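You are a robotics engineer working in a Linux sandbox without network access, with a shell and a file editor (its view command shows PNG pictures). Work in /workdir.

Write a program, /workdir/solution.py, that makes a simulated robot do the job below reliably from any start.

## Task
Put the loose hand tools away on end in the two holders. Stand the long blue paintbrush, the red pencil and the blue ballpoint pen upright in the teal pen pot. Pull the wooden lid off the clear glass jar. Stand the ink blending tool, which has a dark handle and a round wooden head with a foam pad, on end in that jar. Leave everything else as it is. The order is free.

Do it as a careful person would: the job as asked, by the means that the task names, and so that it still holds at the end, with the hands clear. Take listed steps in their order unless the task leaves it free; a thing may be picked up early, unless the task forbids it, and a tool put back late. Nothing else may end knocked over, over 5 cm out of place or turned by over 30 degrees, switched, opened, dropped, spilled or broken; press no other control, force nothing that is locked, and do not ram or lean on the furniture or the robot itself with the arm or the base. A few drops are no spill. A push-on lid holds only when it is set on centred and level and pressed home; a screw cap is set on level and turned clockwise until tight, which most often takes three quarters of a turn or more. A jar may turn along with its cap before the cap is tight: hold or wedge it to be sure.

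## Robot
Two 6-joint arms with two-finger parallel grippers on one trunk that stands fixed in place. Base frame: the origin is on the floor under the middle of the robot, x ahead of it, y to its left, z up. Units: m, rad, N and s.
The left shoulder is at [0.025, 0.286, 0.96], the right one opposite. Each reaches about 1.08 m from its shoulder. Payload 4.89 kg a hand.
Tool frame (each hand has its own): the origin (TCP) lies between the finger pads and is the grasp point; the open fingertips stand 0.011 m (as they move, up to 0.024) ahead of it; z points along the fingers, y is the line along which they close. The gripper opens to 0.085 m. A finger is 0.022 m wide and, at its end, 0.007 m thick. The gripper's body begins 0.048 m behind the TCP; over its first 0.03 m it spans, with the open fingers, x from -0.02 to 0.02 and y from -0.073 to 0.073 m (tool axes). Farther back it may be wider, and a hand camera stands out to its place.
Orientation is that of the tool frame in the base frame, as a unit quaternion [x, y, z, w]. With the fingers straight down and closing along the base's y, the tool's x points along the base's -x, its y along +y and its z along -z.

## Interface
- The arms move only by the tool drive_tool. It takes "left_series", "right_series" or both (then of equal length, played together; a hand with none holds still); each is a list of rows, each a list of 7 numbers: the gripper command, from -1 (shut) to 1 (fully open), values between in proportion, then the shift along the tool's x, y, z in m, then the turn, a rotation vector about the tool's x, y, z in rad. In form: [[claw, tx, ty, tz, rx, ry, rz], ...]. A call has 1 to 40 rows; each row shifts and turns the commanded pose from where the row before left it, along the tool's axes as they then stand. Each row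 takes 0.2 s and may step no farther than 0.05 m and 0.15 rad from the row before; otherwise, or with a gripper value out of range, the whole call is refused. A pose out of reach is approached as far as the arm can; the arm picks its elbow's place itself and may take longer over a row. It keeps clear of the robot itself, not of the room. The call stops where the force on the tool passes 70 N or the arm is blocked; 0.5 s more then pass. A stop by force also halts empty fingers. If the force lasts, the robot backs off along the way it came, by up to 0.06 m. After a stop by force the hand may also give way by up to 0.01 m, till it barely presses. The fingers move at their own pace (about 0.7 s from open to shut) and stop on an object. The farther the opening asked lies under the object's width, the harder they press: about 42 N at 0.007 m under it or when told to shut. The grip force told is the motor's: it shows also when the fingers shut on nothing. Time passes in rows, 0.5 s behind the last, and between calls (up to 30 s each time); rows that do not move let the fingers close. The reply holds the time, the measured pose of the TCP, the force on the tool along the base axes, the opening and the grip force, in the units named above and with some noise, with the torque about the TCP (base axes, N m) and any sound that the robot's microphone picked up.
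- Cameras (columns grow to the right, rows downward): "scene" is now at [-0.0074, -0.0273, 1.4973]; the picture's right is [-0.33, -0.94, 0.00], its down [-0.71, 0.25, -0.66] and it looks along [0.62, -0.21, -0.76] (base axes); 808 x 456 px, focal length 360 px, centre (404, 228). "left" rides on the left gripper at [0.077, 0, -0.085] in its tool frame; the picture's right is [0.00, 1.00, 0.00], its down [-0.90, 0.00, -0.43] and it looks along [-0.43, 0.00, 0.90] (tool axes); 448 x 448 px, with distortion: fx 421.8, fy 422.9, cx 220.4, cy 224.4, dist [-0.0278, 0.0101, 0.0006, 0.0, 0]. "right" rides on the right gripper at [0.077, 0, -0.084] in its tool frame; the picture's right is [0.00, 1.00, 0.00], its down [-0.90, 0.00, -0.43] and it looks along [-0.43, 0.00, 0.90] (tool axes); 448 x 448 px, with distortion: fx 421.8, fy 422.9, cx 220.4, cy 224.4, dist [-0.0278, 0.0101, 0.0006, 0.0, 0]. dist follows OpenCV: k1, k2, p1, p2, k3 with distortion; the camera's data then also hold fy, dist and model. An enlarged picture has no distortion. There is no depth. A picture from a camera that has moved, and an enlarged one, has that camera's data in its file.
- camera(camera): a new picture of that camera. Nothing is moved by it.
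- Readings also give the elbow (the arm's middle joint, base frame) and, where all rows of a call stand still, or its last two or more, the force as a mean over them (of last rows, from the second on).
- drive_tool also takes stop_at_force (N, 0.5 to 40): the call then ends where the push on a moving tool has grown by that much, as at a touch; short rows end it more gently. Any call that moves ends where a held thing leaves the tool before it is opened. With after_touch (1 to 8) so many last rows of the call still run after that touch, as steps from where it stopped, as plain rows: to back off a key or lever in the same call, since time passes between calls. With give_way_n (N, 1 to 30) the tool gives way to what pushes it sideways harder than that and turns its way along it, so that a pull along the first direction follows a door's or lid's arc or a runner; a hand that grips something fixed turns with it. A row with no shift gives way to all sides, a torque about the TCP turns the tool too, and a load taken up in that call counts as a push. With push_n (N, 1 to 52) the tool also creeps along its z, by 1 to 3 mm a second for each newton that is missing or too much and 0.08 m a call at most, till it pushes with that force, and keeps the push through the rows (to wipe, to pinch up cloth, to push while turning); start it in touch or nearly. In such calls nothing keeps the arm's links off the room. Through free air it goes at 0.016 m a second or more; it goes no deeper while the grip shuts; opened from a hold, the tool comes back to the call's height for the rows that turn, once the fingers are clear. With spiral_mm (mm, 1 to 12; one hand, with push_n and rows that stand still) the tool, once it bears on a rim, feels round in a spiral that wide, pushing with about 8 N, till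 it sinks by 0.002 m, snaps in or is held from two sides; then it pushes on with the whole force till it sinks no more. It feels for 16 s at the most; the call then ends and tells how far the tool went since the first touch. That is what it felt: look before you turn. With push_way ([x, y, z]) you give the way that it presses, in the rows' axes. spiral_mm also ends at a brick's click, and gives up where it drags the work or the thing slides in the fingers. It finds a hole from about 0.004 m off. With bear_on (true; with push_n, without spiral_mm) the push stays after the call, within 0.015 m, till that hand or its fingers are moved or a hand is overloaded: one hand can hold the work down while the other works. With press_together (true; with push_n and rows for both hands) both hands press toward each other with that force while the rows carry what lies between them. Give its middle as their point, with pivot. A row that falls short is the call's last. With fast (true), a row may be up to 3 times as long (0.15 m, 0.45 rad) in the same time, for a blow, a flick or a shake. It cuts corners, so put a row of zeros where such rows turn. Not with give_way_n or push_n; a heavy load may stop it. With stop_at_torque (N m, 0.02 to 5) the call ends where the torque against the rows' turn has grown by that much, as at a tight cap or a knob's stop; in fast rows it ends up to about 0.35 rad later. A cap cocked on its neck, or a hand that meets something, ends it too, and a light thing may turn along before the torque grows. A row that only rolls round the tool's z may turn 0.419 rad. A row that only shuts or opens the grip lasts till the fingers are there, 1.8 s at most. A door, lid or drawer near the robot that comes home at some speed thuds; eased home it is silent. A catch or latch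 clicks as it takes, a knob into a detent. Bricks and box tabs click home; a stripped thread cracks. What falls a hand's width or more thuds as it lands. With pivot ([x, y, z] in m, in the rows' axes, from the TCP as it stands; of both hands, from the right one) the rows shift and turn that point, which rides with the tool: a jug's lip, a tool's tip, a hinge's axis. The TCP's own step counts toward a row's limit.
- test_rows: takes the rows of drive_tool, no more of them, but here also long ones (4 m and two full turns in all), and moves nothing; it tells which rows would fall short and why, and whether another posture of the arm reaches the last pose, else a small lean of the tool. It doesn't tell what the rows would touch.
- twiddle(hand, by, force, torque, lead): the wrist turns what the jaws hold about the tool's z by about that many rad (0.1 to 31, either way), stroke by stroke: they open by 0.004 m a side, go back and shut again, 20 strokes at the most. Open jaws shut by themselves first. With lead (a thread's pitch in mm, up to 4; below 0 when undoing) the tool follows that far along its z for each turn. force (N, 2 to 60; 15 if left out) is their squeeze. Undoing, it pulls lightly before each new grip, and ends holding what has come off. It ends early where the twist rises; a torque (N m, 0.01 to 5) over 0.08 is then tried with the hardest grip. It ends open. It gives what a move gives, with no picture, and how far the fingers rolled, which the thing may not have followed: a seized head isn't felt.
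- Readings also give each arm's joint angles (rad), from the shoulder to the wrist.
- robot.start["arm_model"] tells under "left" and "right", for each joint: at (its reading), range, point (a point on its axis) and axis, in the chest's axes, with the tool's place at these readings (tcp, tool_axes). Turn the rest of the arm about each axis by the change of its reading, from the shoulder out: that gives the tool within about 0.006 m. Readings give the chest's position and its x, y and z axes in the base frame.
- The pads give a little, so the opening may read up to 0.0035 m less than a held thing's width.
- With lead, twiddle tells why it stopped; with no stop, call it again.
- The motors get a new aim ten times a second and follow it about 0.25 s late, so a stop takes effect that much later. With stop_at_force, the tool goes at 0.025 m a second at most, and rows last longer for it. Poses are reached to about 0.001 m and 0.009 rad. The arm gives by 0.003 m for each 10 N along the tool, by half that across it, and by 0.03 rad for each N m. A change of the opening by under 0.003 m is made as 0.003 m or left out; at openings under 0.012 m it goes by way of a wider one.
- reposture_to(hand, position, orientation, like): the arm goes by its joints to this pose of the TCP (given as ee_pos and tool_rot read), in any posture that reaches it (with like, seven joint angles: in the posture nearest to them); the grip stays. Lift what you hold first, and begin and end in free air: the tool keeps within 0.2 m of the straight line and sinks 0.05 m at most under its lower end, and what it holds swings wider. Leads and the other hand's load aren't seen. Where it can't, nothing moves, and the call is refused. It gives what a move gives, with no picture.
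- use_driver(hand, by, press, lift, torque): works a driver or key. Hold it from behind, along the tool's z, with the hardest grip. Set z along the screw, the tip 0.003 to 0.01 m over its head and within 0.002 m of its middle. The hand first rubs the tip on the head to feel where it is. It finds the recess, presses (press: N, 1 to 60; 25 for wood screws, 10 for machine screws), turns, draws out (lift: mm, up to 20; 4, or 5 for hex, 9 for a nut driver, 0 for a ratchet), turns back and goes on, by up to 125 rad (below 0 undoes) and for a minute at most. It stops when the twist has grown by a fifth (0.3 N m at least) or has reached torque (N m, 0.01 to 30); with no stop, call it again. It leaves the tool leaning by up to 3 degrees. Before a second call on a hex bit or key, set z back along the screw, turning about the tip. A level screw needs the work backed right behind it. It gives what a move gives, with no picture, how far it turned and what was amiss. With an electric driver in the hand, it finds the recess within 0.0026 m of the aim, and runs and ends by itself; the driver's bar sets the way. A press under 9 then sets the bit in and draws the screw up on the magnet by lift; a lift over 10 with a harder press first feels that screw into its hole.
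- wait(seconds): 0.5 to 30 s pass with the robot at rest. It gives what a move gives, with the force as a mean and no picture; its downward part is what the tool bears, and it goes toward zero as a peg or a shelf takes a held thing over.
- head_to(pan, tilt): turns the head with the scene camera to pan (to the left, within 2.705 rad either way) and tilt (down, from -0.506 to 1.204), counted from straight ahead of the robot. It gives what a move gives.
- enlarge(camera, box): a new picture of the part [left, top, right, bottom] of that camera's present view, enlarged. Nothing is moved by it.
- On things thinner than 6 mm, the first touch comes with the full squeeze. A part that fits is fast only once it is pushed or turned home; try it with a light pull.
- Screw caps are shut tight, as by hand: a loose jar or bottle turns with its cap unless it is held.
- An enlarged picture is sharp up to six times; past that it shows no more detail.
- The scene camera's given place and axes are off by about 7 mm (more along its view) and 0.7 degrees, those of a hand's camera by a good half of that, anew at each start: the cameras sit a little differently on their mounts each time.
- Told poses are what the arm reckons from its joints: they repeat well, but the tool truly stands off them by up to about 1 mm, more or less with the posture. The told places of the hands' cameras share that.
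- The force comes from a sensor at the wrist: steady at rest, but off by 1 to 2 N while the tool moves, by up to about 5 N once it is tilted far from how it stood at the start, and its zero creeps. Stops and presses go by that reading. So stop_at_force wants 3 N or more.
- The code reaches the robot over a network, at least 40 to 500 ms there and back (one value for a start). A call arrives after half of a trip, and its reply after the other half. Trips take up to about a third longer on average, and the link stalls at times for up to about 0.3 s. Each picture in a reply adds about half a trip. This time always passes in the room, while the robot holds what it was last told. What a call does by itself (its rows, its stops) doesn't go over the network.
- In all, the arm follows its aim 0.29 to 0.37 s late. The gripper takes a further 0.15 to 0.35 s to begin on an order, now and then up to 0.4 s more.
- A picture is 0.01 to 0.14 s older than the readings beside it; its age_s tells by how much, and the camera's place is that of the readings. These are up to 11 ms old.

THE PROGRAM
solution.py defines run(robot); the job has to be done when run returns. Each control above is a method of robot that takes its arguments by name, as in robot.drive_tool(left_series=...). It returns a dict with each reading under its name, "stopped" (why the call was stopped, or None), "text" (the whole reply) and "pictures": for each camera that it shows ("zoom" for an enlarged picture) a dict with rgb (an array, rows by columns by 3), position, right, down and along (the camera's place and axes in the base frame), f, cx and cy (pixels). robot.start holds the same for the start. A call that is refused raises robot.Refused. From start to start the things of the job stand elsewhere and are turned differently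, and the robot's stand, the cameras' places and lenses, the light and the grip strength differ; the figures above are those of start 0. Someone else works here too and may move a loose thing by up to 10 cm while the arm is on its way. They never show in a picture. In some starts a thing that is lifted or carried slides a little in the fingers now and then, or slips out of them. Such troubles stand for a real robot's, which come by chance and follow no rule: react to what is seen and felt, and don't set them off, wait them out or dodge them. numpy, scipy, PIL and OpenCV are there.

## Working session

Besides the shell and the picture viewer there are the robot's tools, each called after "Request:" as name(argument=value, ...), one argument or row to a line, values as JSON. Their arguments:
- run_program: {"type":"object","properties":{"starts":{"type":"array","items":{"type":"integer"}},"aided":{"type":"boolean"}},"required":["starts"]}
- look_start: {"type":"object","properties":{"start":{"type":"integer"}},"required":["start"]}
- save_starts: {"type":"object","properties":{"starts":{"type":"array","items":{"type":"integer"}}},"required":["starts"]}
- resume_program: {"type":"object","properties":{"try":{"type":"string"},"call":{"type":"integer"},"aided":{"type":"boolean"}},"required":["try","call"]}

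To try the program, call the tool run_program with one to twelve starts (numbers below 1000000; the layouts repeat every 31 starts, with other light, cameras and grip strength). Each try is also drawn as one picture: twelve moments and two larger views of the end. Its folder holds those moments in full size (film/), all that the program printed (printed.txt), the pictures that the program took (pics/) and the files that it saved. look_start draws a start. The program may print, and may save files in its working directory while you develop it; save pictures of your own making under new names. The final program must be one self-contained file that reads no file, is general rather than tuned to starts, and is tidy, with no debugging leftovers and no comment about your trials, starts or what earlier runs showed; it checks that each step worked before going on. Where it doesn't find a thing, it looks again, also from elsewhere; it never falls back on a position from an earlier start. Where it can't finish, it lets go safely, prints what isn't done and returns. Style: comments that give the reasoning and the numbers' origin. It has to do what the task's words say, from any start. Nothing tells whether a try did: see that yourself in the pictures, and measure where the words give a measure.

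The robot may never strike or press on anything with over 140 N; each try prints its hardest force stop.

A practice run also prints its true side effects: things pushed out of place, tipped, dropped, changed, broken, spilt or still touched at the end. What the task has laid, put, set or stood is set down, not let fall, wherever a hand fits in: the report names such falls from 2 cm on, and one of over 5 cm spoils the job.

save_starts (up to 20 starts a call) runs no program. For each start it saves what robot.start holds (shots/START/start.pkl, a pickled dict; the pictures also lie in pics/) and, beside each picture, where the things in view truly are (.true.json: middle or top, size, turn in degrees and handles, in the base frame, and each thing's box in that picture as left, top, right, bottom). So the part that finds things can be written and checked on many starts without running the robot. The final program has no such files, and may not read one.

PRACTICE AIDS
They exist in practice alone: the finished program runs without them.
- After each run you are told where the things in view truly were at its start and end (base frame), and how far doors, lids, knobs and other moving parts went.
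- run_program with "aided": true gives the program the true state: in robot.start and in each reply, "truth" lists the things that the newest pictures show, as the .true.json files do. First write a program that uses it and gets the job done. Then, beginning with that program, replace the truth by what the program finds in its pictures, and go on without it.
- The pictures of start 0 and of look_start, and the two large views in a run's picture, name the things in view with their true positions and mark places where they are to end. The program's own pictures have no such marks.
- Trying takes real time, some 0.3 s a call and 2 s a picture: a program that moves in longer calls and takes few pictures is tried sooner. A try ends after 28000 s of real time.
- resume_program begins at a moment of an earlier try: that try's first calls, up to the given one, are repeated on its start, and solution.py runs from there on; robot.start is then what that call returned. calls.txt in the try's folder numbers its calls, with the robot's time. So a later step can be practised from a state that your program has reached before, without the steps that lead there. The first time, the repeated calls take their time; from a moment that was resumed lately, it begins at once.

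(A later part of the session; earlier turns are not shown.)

Request:
run_program(
  starts=[518,519,520,521,522,523,524,525,526,527,528,529],
)

```text
start 518: the program ran to its end; ended at 1007 s after 449 calls; force stops 0; side effects: none; picture: runs/046_start518/film.png
truly, at the start (base frame, m): art brush middle [0.838, 0.201, 0.765], turned -7.0 degrees; teal pen pot middle [0.863, -0.15, 0.809], turned -146.0 degrees; pencil middle [0.673, -0.059, 0.764], turned -50.0 degrees; pen middle [0.668, -0.485, 0.765], turned -113.0 degrees; glass storage jar middle [0.689, -0.205, 0.807], turned -22.0 degrees; ink blending tool middle [0.794, 0.26, 0.775], turned -90.0 degrees; lid middle [0.689, -0.205, 0.857], turned -22.0 degrees
truly, at the end (base frame, m): art brush middle [0.861, -0.187, 0.876], turned -101.0 degrees; teal pen pot middle [0.863, -0.152, 0.809], turned -145.0 degrees; pencil middle [0.879, -0.15, 0.836], turned -4.0 degrees; pen middle [0.874, -0.128, 0.834], turned -118.0 degrees; glass storage jar middle [0.688, -0.205, 0.807], turned -22.0 degrees; ink blending tool middle [0.691, -0.207, 0.805], turned -170.0 degrees
truly, parts that move: embossing folder lid turns from 0 (shut) to 78 (open) degrees: -0 at the start, -0 to -0 on the way, -0 at the end; press bed slides from 0 (shut) to 165 (open) mm: 0 at the start, 0 to 0 on the way, 0 at the end; press crank turns from 0 (shut) to 360 (open) degrees: 0 at the start, 0 to 0 on the way, 0 at the end; bottom page margin turns from -150 (shut) to 150 (open) degrees: 0 at the start, 0 to 0 on the way, 0 at the end; lower page margin turns from -150 (shut) to 150 (open) degrees: -0 at the start, -0 to -0 on the way, -0 at the end
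Could not stand the paintbrush in the pot: the right arm was stopped: stopped in row 6 (right hand): the held thing left the tool; the commanded pose is now the measured one
Could not stand the pen in the pot: the right arm was stopped: stopped in row 6 (right hand): the held thing left the tool; the commanded pose is now the measured one
The job is done.

start 519: the program ran to its end; ended at 1060 s after 453 calls; force stops 0; side effects: none; picture: runs/046_start519/film.png
truly, at the start (base frame, m): art brush middle [0.81, 0.2, 0.765], turned 0.0 degrees; teal pen pot middle [0.775, -0.087, 0.809], turned 17.0 degrees; pencil middle [0.65, 0.302, 0.764], turned -96.0 degrees; pen middle [0.634, -0.496, 0.765], turned -155.0 degrees; glass storage jar middle [0.683, -0.326, 0.807], turned 107.0 degrees; ink blending tool middle [0.744, 0.26, 0.775], turned -90.0 degrees; lid middle [0.683, -0.326, 0.857], turned 107.0 degrees
truly, at the end (base frame, m): art brush middle [0.778, -0.127, 0.875], turned -95.0 degrees; teal pen pot middle [0.775, -0.09, 0.809], turned 16.0 degrees; pencil middle [0.745, -0.092, 0.849], turned -179.0 degrees; pen middle [0.788, -0.068, 0.834], turned -117.0 degrees; glass storage jar middle [0.683, -0.327, 0.807], turned 106.0 degrees; ink blending tool middle [0.692, -0.317, 0.805], turned 140.0 degrees
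truly, parts that move: embossing folder lid turns from 0 (shut) to 78 (open) degrees: -0 at the start, -0 to -0 on the way, -0 at the end; press bed slides from 0 (shut) to 165 (open) mm: 0 at the start, 0 to 0 on the way, 0 at the end; press crank turns from 0 (shut) to 360 (open) degrees: 0 at the start, 0 to 0 on the way, 0 at the end; bottom page margin turns from -150 (shut) to 150 (open) degrees: 0 at the start, 0 to 0 on the way, 0 at the end; lower page margin turns from -150 (shut) to 150 (open) degrees: -0 at the start, -0 to -0 on the way, -0 at the end
The job is done.

start 520: the program ran to its end; ended at 973 s after 442 calls; force stops 0; side effects: none; picture: runs/046_start520/film.png
truly, at the start (base frame, m): art brush middle [0.895, 0.114, 0.765], turned -95.0 degrees; teal pen pot middle [0.672, -0.017, 0.809], turned 20.0 degrees; pencil middle [0.701, 0.159, 0.764], turned -85.0 degrees; pen middle [0.762, -0.115, 0.765], turned 178.0 degrees; glass storage jar middle [0.868, -0.396, 0.807], turned -7.0 degrees; ink blending tool middle [0.794, 0.36, 0.775], turned -90.0 degrees; lid middle [0.868, -0.396, 0.857], turned -7.0 degrees
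truly, at the end (base frame, m): art brush middle [0.678, -0.054, 0.875], turned -57.0 degrees; teal pen pot middle [0.674, -0.019, 0.809], turned 18.0 degrees; pencil middle [0.643, -0.019, 0.849], turned 176.0 degrees; pen middle [0.687, 0.005, 0.834], turned -122.0 degrees; glass storage jar middle [0.868, -0.397, 0.807], turned -7.0 degrees; ink blending tool middle [0.875, -0.391, 0.805], turned -141.0 degrees; lid middle [0.708, -0.48, 0.773], turned -7.0 degrees
truly, parts that move: bottom page margin turns from -150 (shut) to 150 (open) degrees: 0 at the start, 0 to 0 on the way, 0 at the end; lower page margin turns from -150 (shut) to 150 (open) degrees: -0 at the start, -0 to -0 on the way, -0 at the end; embossing folder lid turns from 0 (shut) to 78 (open) degrees: -0 at the start, -0 to -0 on the way, -0 at the end; press bed slides from 0 (shut) to 165 (open) mm: 0 at the start, 0 to 0 on the way, 0 at the end; press crank turns from 0 (shut) to 360 (open) degrees: 0 at the start, 0 to 0 on the way, 0 at the end
Could not stand the paintbrush in the pot: the paintbrush is not where it was
The job is done.

start 521: the program ran to its end; ended at 1024 s after 512 calls; force stops 0; side effects: button jar was pushed out of place; picture: runs/046_start521/film.png
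truly, at the start (base frame, m): art brush middle [0.793, 0.017, 0.765], turned 91.0 degrees; teal pen pot middle [0.679, -0.086, 0.809], turned 92.0 degrees; pencil middle [0.692, 0.028, 0.764], turned -27.0 degrees; pen middle [0.694, -0.252, 0.765], turned 137.0 degrees; glass storage jar middle [0.783, -0.466, 0.807], turned -34.0 degrees; ink blending tool middle [0.794, 0.31, 0.775], turned -90.0 degrees; lid middle [0.783, -0.466, 0.857], turned -34.0 degrees
truly, at the end (base frame, m): art brush middle [0.68, -0.123, 0.876], turned -73.0 degrees; teal pen pot middle [0.68, -0.088, 0.809], turned 91.0 degrees; pencil middle [0.649, -0.09, 0.849], turned -175.0 degrees; pen middle [0.692, -0.063, 0.834], turned -117.0 degrees; glass storage jar middle [0.703, 0.131, 0.807], turned -34.0 degrees; ink blending tool middle [0.703, 0.137, 0.805], turned -170.0 degrees; lid middle [0.799, -0.429, 0.773], turned -54.0 degrees
truly, parts that move: press crank turns from 0 (shut) to 360 (open) degrees: 0 at the start, 0 to 0 on the way, 0 at the end; embossing folder lid turns from 0 (shut) to 78 (open) degrees: -0 at the start, -0 to -0 on the way, -0 at the end; bottom page margin turns from -150 (shut) to 150 (open) degrees: 0 at the start, 0 to 0 on the way, 0 at the end; lower page margin turns from -150 (shut) to 150 (open) degrees: -0 at the start, -0 to -0 on the way, -0 at the end; leaf tape end turns from -70 (shut) to 70 (open) degrees: 0 at the start, 0 to 0 on the way, 0 at the end; press bed slides from 0 (shut) to 165 (open) mm: 0 at the start, 0 to 0 on the way, 0 at the end
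Could not pull the lid off the jar: the right arm was stopped: stopped in row 30 (right hand): the held thing left the tool; the commanded pose is now the measured one
Could not put the jar back in its place: something is in the jar's place
Could not put the jar back in its place: something is in the jar's place
Could not put the jar back in its place: something is in the jar's place
Could not put the jar back in its place: something is in the jar's place
Could not put the jar back in its place: something is in the jar's place
Could not put the jar back in its place: something is in the jar's place
Could not put the jar back in its place: something is in the jar's place
Not done: put the jar back in its place

start 522: the program ran to its end; ended at 1006 s after 490 calls; force stops 0; side effects: none; picture: runs/046_start522/film.png
truly, at the start (base frame, m): art brush middle [0.858, 0.17, 0.765], turned -117.0 degrees; teal pen pot middle [0.72, -0.081, 0.809], turned 40.0 degrees; pencil middle [0.688, 0.352, 0.764], turned 113.0 degrees; pen middle [0.732, -0.564, 0.765], turned 127.0 degrees; glass storage jar middle [0.79, -0.202, 0.807], turned -19.0 degrees; ink blending tool middle [0.794, 0.31, 0.775], turned -90.0 degrees; lid middle [0.79, -0.202, 0.857], turned -19.0 degrees
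truly, at the end (base frame, m): art brush middle [0.721, -0.121, 0.875], turned -99.0 degrees; teal pen pot middle [0.72, -0.085, 0.809], turned 40.0 degrees; pencil middle [0.751, -0.085, 0.849], turned 0.0 degrees; pen middle [0.718, -0.057, 0.834], turned -88.0 degrees; glass storage jar middle [0.736, -0.176, 0.807], turned -17.0 degrees; ink blending tool middle [0.741, -0.174, 0.805], turned -125.0 degrees; lid middle [0.708, -0.333, 0.773], turned -26.0 degrees
truly, parts that move: bottom page margin turns from -150 (shut) to 150 (open) degrees: 0 at the start, 0 to 0 on the way, 0 at the end; lower page margin turns from -150 (shut) to 150 (open) degrees: -0 at the start, -0 to -0 on the way, -0 at the end; embossing folder lid turns from 0 (shut) to 78 (open) degrees: -0 at the start, -0 to -0 on the way, -0 at the end; press bed slides from 0 (shut) to 165 (open) mm: 0 at the start, 0 to 0 on the way, 0 at the end; press crank turns from 0 (shut) to 360 (open) degrees: 0 at the start, 0 to 0 on the way, 0 at the end; punch catch drawer slides from 0 (shut) to 100 (open) mm: 0 at the start, 0 to 0 on the way, 0 at the end; steel roller turns from 0 (shut) to 360 (open) degrees: 0 at the start, 0 to 0 on the way, 0 at the end
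Could not stand the pencil in the pot: the jar has been moved
The job is done.

start 523: the program ran to its end; ended at 922 s after 394 calls; force stops 0; side effects: none; picture: runs/046_start523/film.png
truly, at the start (base frame, m): art brush middle [0.881, 0.036, 0.765], turned -88.0 degrees; teal pen pot middle [0.799, -0.051, 0.809], turned 73.0 degrees; pencil middle [0.663, 0.149, 0.764], turned 109.0 degrees; pen middle [0.708, -0.381, 0.765], turned 5.0 degrees; glass storage jar middle [0.679, -0.096, 0.807], turned -28.0 degrees; ink blending tool middle [0.794, 0.36, 0.775], turned -90.0 degrees; lid middle [0.679, -0.096, 0.857], turned -28.0 degrees
truly, at the end (base frame, m): art brush middle [0.801, -0.089, 0.876], turned -82.0 degrees; teal pen pot middle [0.799, -0.054, 0.809], turned 73.0 degrees; pencil middle [0.83, -0.054, 0.849], turned -2.0 degrees; pen middle [0.799, -0.027, 0.834], turned -94.0 degrees; glass storage jar middle [0.678, -0.096, 0.807], turned -28.0 degrees; ink blending tool middle [0.683, -0.096, 0.805], turned 159.0 degrees
truly, parts that move: bottom page margin turns from -150 (shut) to 150 (open) degrees: 0 at the start, 0 to 0 on the way, 0 at the end; lower page margin turns from -150 (shut) to 150 (open) degrees: -0 at the start, -0 to -0 on the way, -0 at the end; embossing folder lid turns from 0 (shut) to 78 (open) degrees: -0 at the start, -0 to -0 on the way, -0 at the end; press bed slides from 0 (shut) to 165 (open) mm: 0 at the start, 0 to 0 on the way, 0 at the end
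The job is done.

start 524: the program ran to its end; ended at 921 s after 420 calls; force stops 0; side effects: none; picture: runs/046_start524/film.png
truly, at the start (base frame, m): art brush middle [0.911, 0.11, 0.765], turned 65.0 degrees; teal pen pot middle [0.886, -0.266, 0.809], turned -72.0 degrees; pencil middle [0.746, 0.06, 0.764], turned 19.0 degrees; pen middle [0.819, -0.169, 0.765], turned 15.0 degrees; glass storage jar middle [0.739, -0.378, 0.807], turned 158.0 degrees; ink blending tool middle [0.844, 0.31, 0.775], turned -90.0 degrees; lid middle [0.739, -0.378, 0.857], turned 158.0 degrees
truly, at the end (base frame, m): art brush middle [0.884, -0.303, 0.876], turned -87.0 degrees; teal pen pot middle [0.886, -0.268, 0.809], turned -72.0 degrees; pencil middle [0.917, -0.265, 0.849], turned 19.0 degrees; pen middle [0.888, -0.242, 0.834], turned -87.0 degrees; glass storage jar middle [0.742, -0.38, 0.807], turned 158.0 degrees; ink blending tool middle [0.744, -0.384, 0.805], turned 113.0 degrees
truly, parts that move: press crank turns from 0 (shut) to 360 (open) degrees: 0 at the start, 0 to 0 on the way, 0 at the end; bottom page margin turns from -150 (shut) to 150 (open) degrees: 0 at the start, 0 to 0 on the way, 0 at the end; lower page margin turns from -150 (shut) to 150 (open) degrees: -0 at the start, -0 to -0 on the way, -0 at the end; embossing folder lid turns from 0 (shut) to 78 (open) degrees: -0 at the start, -0 to -0 on the way, -0 at the end; press bed slides from 0 (shut) to 165 (open) mm: 0 at the start, 0 to 0 on the way, 0 at the end
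The job is done.

start 525: the program ran to its end; ended at 1024 s after 450 calls; force stops 0; side effects: none; picture: runs/046_start525/film.png
truly, at the start (base frame, m): art brush middle [0.842, 0.181, 0.765], turned 57.0 degrees; teal pen pot middle [0.862, -0.051, 0.809], turned 82.0 degrees; pencil middle [0.683, 0.199, 0.764], turned 50.0 degrees; pen middle [0.693, -0.295, 0.765], turned 99.0 degrees; glass storage jar middle [0.781, -0.216, 0.807], turned 101.0 degrees; ink blending tool middle [0.794, 0.36, 0.775], turned -90.0 degrees; lid middle [0.781, -0.216, 0.857], turned 101.0 degrees
truly, at the end (base frame, m): art brush middle [0.861, -0.088, 0.876], turned -87.0 degrees; teal pen pot middle [0.862, -0.053, 0.809], turned 81.0 degrees; pencil middle [0.835, -0.038, 0.849], turned 149.0 degrees; pen middle [0.877, -0.031, 0.834], turned -120.0 degrees; glass storage jar middle [0.78, -0.217, 0.807], turned 102.0 degrees; ink blending tool middle [0.784, -0.212, 0.805], turned -125.0 degrees
truly, parts that move: bottom page margin turns from -150 (shut) to 150 (open) degrees: 0 at the start, 0 to 0 on the way, 0 at the end; lower page margin turns from -150 (shut) to 150 (open) degrees: -0 at the start, -0 to -0 on the way, -0 at the end; embossing folder lid turns from 0 (shut) to 78 (open) degrees: -0 at the start, -0 to -0 on the way, -0 at the end; press bed slides from 0 (shut) to 165 (open) mm: 0 at the start, 0 to 0 on the way, 0 at the end; press crank turns from 0 (shut) to 360 (open) degrees: 0 at the start, 0 to 0 on the way, 0 at the end
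The job is done.

start 526: the program ran to its end; ended at 993 s after 466 calls; force stops 0; side effects: none; picture: runs/046_start526/film.png
truly, at the start (base frame, m): art brush middle [0.858, 0.214, 0.765], turned -121.0 degrees; teal pen pot middle [0.683, -0.081, 0.809], turned 63.0 degrees; pencil middle [0.735, 0.223, 0.764], turned 85.0 degrees; pen middle [0.793, -0.397, 0.765], turned 109.0 degrees; glass storage jar middle [0.869, 0.002, 0.807], turned 77.0 degrees; ink blending tool middle [0.794, 0.36, 0.775], turned -90.0 degrees; lid middle [0.869, 0.002, 0.857], turned 77.0 degrees
truly, at the end (base frame, m): art brush middle [0.684, -0.121, 0.875], turned -96.0 degrees; teal pen pot middle [0.683, -0.085, 0.809], turned 64.0 degrees; pencil middle [0.652, -0.084, 0.849], turned 180.0 degrees; pen middle [0.682, -0.058, 0.834], turned -94.0 degrees; glass storage jar middle [0.869, 0.005, 0.807], turned 78.0 degrees; ink blending tool middle [0.87, 0.003, 0.805], turned 162.0 degrees
truly, parts that move: bottom page margin turns from -150 (shut) to 150 (open) degrees: 0 at the start, 0 to 0 on the way, 0 at the end; press crank turns from 0 (shut) to 360 (open) degrees: 0 at the start, 0 to 0 on the way, 0 at the end; lower page margin turns from -150 (shut) to 150 (open) degrees: -0 at the start, -0 to -0 on the way, -0 at the end; embossing folder lid turns from 0 (shut) to 78 (open) degrees: -0 at the start, -0 to -0 on the way, -0 at the end; press bed slides from 0 (shut) to 165 (open) mm: 0 at the start, 0 to 0 on the way, 0 at the end
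Could not stand the ink blending tool in the jar: the ink blending tool cannot be brought into the jar
The job is done.

start 527: the program ran to its end; ended at 917 s after 429 calls; force stops 0; side effects: none; picture: runs/046_start527/film.png
truly, at the start (base frame, m): art brush middle [0.757, 0.169, 0.765], turned 50.0 degrees; teal pen pot middle [0.813, -0.047, 0.809], turned 179.0 degrees; pencil middle [0.659, -0.019, 0.764], turned 116.0 degrees; pen middle [0.683, -0.549, 0.765], turned -156.0 degrees; glass storage jar middle [0.718, -0.233, 0.807], turned -22.0 degrees; ink blending tool middle [0.744, 0.31, 0.775], turned -90.0 degrees; lid middle [0.718, -0.233, 0.857], turned -22.0 degrees
truly, at the end (base frame, m): art brush middle [0.813, -0.083, 0.876], turned -75.0 degrees; teal pen pot middle [0.812, -0.049, 0.809], turned -180.0 degrees; pencil middle [0.782, -0.048, 0.848], turned 166.0 degrees; pen middle [0.824, -0.025, 0.834], turned -123.0 degrees; glass storage jar middle [0.716, -0.234, 0.807], turned -22.0 degrees; ink blending tool middle [0.717, -0.227, 0.805], turned 158.0 degrees
truly, parts that move: bottom page margin turns from -150 (shut) to 150 (open) degrees: 0 at the start, 0 to 0 on the way, 0 at the end; leaf tape end turns from -70 (shut) to 70 (open) degrees: 0 at the start, 0 to 0 on the way, 0 at the end; lower page margin turns from -150 (shut) to 150 (open) degrees: -0 at the start, -0 to -0 on the way, -0 at the end; embossing folder lid turns from 0 (shut) to 78 (open) degrees: -0 at the start, -0 to -0 on the way, -0 at the end; press bed slides from 0 (shut) to 165 (open) mm: 0 at the start, 0 to 0 on the way, 0 at the end
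Could not stand the pencil in the pot: the right arm was stopped: stopped in row 6 (right hand): the held thing left the tool; the commanded pose is now the measured one
The job is done.

start 528: the program ran to its end; ended at 934 s after 449 calls; force stops 0; side effects: none; picture: runs/046_start528/film.png
truly, at the start (base frame, m): art brush middle [0.75, 0.115, 0.765], turned 89.0 degrees; teal pen pot middle [0.78, -0.102, 0.809], turned 58.0 degrees; pencil middle [0.845, 0.076, 0.764], turned -61.0 degrees; pen middle [0.845, -0.439, 0.765], turned -41.0 degrees; glass storage jar middle [0.747, -0.263, 0.807], turned 40.0 degrees; ink blending tool middle [0.794, 0.31, 0.775], turned -90.0 degrees; lid middle [0.747, -0.263, 0.857], turned 40.0 degrees
truly, at the end (base frame, m): art brush middle [0.761, -0.134, 0.876], turned -110.0 degrees; teal pen pot middle [0.78, -0.105, 0.809], turned 58.0 degrees; pencil middle [0.787, -0.089, 0.836], turned 46.0 degrees; pen middle [0.803, -0.091, 0.834], turned -142.0 degrees; glass storage jar middle [0.748, -0.263, 0.807], turned 40.0 degrees; ink blending tool middle [0.745, -0.26, 0.805], turned 174.0 degrees; lid middle [0.718, 0.45, 0.773], turned 40.0 degrees
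truly, parts that move: press crank turns from 0 (shut) to 360 (open) degrees: 0 at the start, 0 to 0 on the way, 0 at the end; leaf tape end turns from -70 (shut) to 70 (open) degrees: 0 at the start, 0 to 0 on the way, 0 at the end; bottom page margin turns from -150 (shut) to 150 (open) degrees: 0 at the start, 0 to 0 on the way, 0 at the end; lower page margin turns from -150 (shut) to 150 (open) degrees: -0 at the start, -0 to -0 on the way, -0 at the end; embossing folder lid turns from 0 (shut) to 78 (open) degrees: -0 at the start, -0 to -0 on the way, -0 at the end; press bed slides from 0 (shut) to 165 (open) mm: 0 at the start, 0 to 0 on the way, 0 at the end
The job is done.

start 529: the program ran to its end; ended at 878 s after 403 calls; force stops 0; side effects: none; picture: runs/046_start529/film.png
truly, at the start (base frame, m): art brush middle [0.851, 0.032, 0.765], turned -142.0 degrees; teal pen pot middle [0.925, -0.108, 0.809], turned -10.0 degrees; pencil middle [0.753, 0.205, 0.764], turned -114.0 degrees; pen middle [0.798, -0.549, 0.765], turned 53.0 degrees; glass storage jar middle [0.749, -0.158, 0.807], turned 81.0 degrees; ink blending tool middle [0.844, 0.31, 0.775], turned -90.0 degrees; lid middle [0.749, -0.158, 0.857], turned 81.0 degrees
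truly, at the end (base frame, m): art brush middle [0.925, -0.147, 0.876], turned -83.0 degrees; teal pen pot middle [0.925, -0.111, 0.809], turned -11.0 degrees; pencil middle [0.952, -0.097, 0.849], turned 34.0 degrees; pen middle [0.913, -0.086, 0.834], turned -79.0 degrees; glass storage jar middle [0.748, -0.158, 0.807], turned 81.0 degrees; ink blending tool middle [0.752, -0.159, 0.805], turned 176.0 degrees
truly, parts that move: bottom page margin turns from -150 (shut) to 150 (open) degrees: 0 at the start, 0 to 0 on the way, 0 at the end; lower page margin turns from -150 (shut) to 150 (open) degrees: -0 at the start, -0 to -0 on the way, -0 at the end; embossing folder lid turns from 0 (shut) to 78 (open) degrees: -0 at the start, -0 to -0 on the way, -0 at the end; press bed slides from 0 (shut) to 165 (open) mm: 0 at the start, 0 to 0 on the way, 0 at the end; press crank turns from 0 (shut) to 360 (open) degrees: 0 at the start, 0 to 0 on the way, 0 at the end
Could not stand the pencil in the pot: the pencil is not in the left hand
The job is done.
```

```bash
cd /workdir; grep -H -i -E "Could not (pull the lid|put the jar)" runs/*/printed.txt | cut -c1-170 | uniq -c; diff <(sed -n '/def lay_lid/,/def return_jar/p' src_v10/70_job.py) <(sed -n '/def lay_lid/,/def return_jar/p' src/70_job.py); sed -n 76,104p runs/046_start521/calls.txt | tr '\n' ';'; grep -n "def lid_fit" -B2 -A22 src/40_vision.py; grep -n "def can_fit" -A28 src/40_vision.py; grep -n "def find_centre" -A22 src/40_vision.py
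```

```text
      1 runs/015_start3/printed.txt:Could not pull the lid off the jar: the left arm fell 0.31 m short
      1 runs/015_start5/printed.txt:Could not pull the lid off the jar: the jar is not where it was
      1 runs/015_start5/printed.txt:Could not pull the lid off the jar: the jar was not found
      1 runs/015_start5/printed.txt:Could not pull the lid off the jar: the jar is not in the right hand
      3 runs/015_start5/printed.txt:Could not pull the lid off the jar: the jar is not where it was
      1 runs/019_start201/printed.txt:Could not put the jar back in its place: the jar is not in the right hand
      1 runs/019_start204/printed.txt:Could not pull the lid off the jar: no clear way for the left arm
      1 runs/019_start204/printed.txt:Could not put the jar back in its place: the jar is not in the right hand
      1 runs/019_start206/printed.txt:Could not pull the lid off the jar: no clear way for the left arm
      1 runs/019_start210/printed.txt:Could not pull the lid off the jar: no clear way for the left arm
      1 runs/024_start228/printed.txt:Could not put the jar back in its place: the right hand did not get round the jar
      5 runs/024_start228/printed.txt:Could not put the jar back in its place: there is no way back for the jar
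      1 runs/024_start241/printed.txt:Could not put the jar back in its place: the jar is not in the right hand
      1 runs/025_start268/printed.txt:Could not put the jar back in its place: the jar is not in the right hand
      1 runs/028_start326/printed.txt:Could not put the jar back in its place: the jar is not in the right hand
      1 runs/030_start407/printed.txt:Could not pull the lid off the jar: the right arm was stopped: stopped in row 17 (right hand): the held thing left the tool; the commanded p
      1 runs/030_start408/printed.txt:Could not pull the lid off the jar: the left hand met something too soon on its way down
      1 runs/030_start414/printed.txt:Could not put the jar back in its place: the right hand did not get round the jar
      1 runs/030_start414/printed.txt:Could not put the jar back in its place: carrying the jar was stopped
      3 runs/030_start414/printed.txt:Could not put the jar back in its place: the jar is not where it was
      1 runs/033_start389/printed.txt:Could not put the jar back in its place: the jar is not where it was
      1 runs/033_start418/printed.txt:Could not put the jar back in its place: the right hand did not get round the jar
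      1 runs/034_start431/printed.txt:Could not put the jar back in its place: the right hand met something too soon on its way down
      1 runs/042_start499/printed.txt:Could not put the jar back in its place: the right hand did not get round the jar
      1 runs/044_start513/printed.txt:Could not pull the lid off the jar: the right arm was stopped: stopped in row 17 (right hand): the held thing left the tool; the commanded p
      7 runs/044_start513/printed.txt:Could not put the jar back in its place: there is no way back for the jar
      1 runs/046_start521/printed.txt:Could not pull the lid off the jar: the right arm was stopped: stopped in row 30 (right hand): the held thing left the tool; the commanded p
      7 runs/046_start521/printed.txt:Could not put the jar back in its place: something is in the jar's place
8,11c8,17
<         rest = self.planner.lid_rest(hand, grip, centre, home + way + [centre])
<         if rest is None:
<             raise Trouble("there is no place for the lid")
<         rig.travel(hand, shifted(rest, 0.06 * UP), 0.5, low=True)
---
>         # The lid crosses at the height of the pull, above both cans. If one of them turns out to
>         # have been moved, the lid's place is chosen anew.
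>         for _ in range(3):
>             rest = self.planner.lid_rest(hand, grip, centre, home + way + [centre])
>             if rest is None:
>                 raise Trouble("there is no place for the lid")
>             rig.travel(hand, shifted(rest, (LID_DROP + PULL) * UP), 0.5, low=True)
>             with contextlib.suppress(Trouble):
>                 self.eyes.confirm(hand, rest)
>                 break
76 142.9 s drive_tool;77 144.1 s drive_tool;78 148.6 s drive_tool;79 148.7 s test_rows;80 152.1 s drive_tool;81 155.5 s drive_tool;82 157.5 s drive_tool;83 166.2 s drive_tool;84 167.6 s drive_tool;85 169.8 s drive_tool;86 173.0 s drive_tool;87 174.5 s drive_tool;88 177.1 s drive_tool;89 177.2 s test_rows;90 181.0 s drive_tool;91 181.2 s test_rows;92 187.8 s drive_tool;93 190.8 s drive_tool;94 192.3 s drive_tool;95 195.9 s drive_tool;96 196.0 s test_rows;97 197.6 s drive_tool;98 197.8 s test_rows;99 201.7 s drive_tool;100 201.8 s enlarge;101 202.0 s enlarge;102 202.3 s enlarge;103 211.8 s test_rows;104 215.0 s drive_tool;253-
254-
255:def lid_fit(picture, centres, top):
256-    """How well the lid's rim is seen, with its top at this height over the table."""
257-    return can_fit(picture, centres, LID_WOOD, top - LID_RIM, top)
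258-
259-
260-def glass_fit(picture, centres):
261-    """How much of the clear jar's outline is a little darker inside than outside.
262-
263-    The glass takes 0.1 to 0.4 of the light where it is seen at a glancing angle: at the sides, and
264-    from above at the rim. The wood's grain steps both ways and so cancels out.
265-    """
266-    points, outward, share = silhouette(picture, centres, 0, HEIGHT["jar"])
267-    steep = unit(picture.position - centres)[..., 2:] ** 4
268-    share = share * (np.repeat([1, 1.5, 0, 1.5], [14, 6, 22, 6]) + steep * np.repeat([0, 1, 0], [20, 22, 6]))
269-    total = 0
270-    for out, inward in ((0.0015, 0.0015), (0.003, 0.0045)):
271-        outer = picture.sample(picture.light[None], 0, points + out * outward)
272-        inner = picture.sample(picture.light[None], 0, points - inward * outward)
273-        taken = 1 - inner / np.maximum(outer, 0.01)
274-        total = total + dot(np.clip(taken / 0.12, -1, 1) * ramp(taken, 0.55, 0.4), share)
275-    return total / (2 * share.sum(-1))
276-
277-
238:def can_fit(picture, centres, layer, bottom, top, sure=None):
239-    """How well a colour fills the outline of an upright can and ends there.
240-
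241-    If the colour may fade toward the base, it has to show only from the height `sure` up.
242-    """
243-    def mean(points, share):
244-        return dot(picture.sample(picture.layers, layer, points), share)
245-
246-    core = centres[..., None, :] + top * UP
247-    blur = 2 * picture.pixel_size(core)[..., None]          # an edge reaches two pixels to each side
248-    points, outward, share = silhouette(picture, centres, sure or bottom, top)
249-    inside = sum(mean(where, share) for where in (points - blur * outward, points - 2 * blur * outward,
250-                                                  (points + core) / 2))
251-    points, outward, share = silhouette(picture, centres, bottom, top)
252-    return inside / 3 - sum(mean(points + out * blur * outward, share) for out in (1, 2)) / 2
253-
254-
255-def lid_fit(picture, centres, top):
256-    """How well the lid's rim is seen, with its top at this height over the table."""
257-    return can_fit(picture, centres, LID_WOOD, top - LID_RIM, top)
258-
259-
260-def glass_fit(picture, centres):
261-    """How much of the clear jar's outline is a little darker inside than outside.
262-
263-    The glass takes 0.1 to 0.4 of the light where it is seen at a glancing angle: at the sides, and
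264-    from above at the rim. The wood's grain steps both ways and so cancels out.
265-    """
266-    points, outward, share = silhouette(picture, centres, 0, HEIGHT["jar"])
278:def find_centre(picture, fit, low, high, step=0.004):
279-    """The point between two corners of the table at which a fit is best, and its score."""
280-    grid = table_grid(low, high, step)
281-    scores = np.zeros(grid.shape[:2])
282-    for row, centres, seen in zip(scores, grid, picture.shows(grid + 0.05 * UP)):
283-        row[seen] = fit(picture, centres[seen])
284-    peaks = np.flatnonzero(scores == ndimage.maximum_filter(scores, 7))
285-    peaks = peaks[np.argsort(-scores.ravel()[peaks])[:3]]
286-    place, best = best_of(climb(lambda places: fit(picture, on_table(places)), start[:2], [step / 3] * 2, 10)
287-                          for start in grid.reshape(-1, 3)[peaks])
288-    return on_table(place), best
289-
290-
291-def find_standing(picture, tool, low, high):
292-    """The best line for a tool that stands on the table between two corners, and its score."""
293-    def fit(picture, feet):
294-        return tool_fit(picture, tool, Line(feet, UP), 0.004)
295-
296-    foot, best = find_centre(picture, fit, low, high)
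297-    return Line(foot, UP), best
298-
299-
300-def find_again(picture, tool, line):
```

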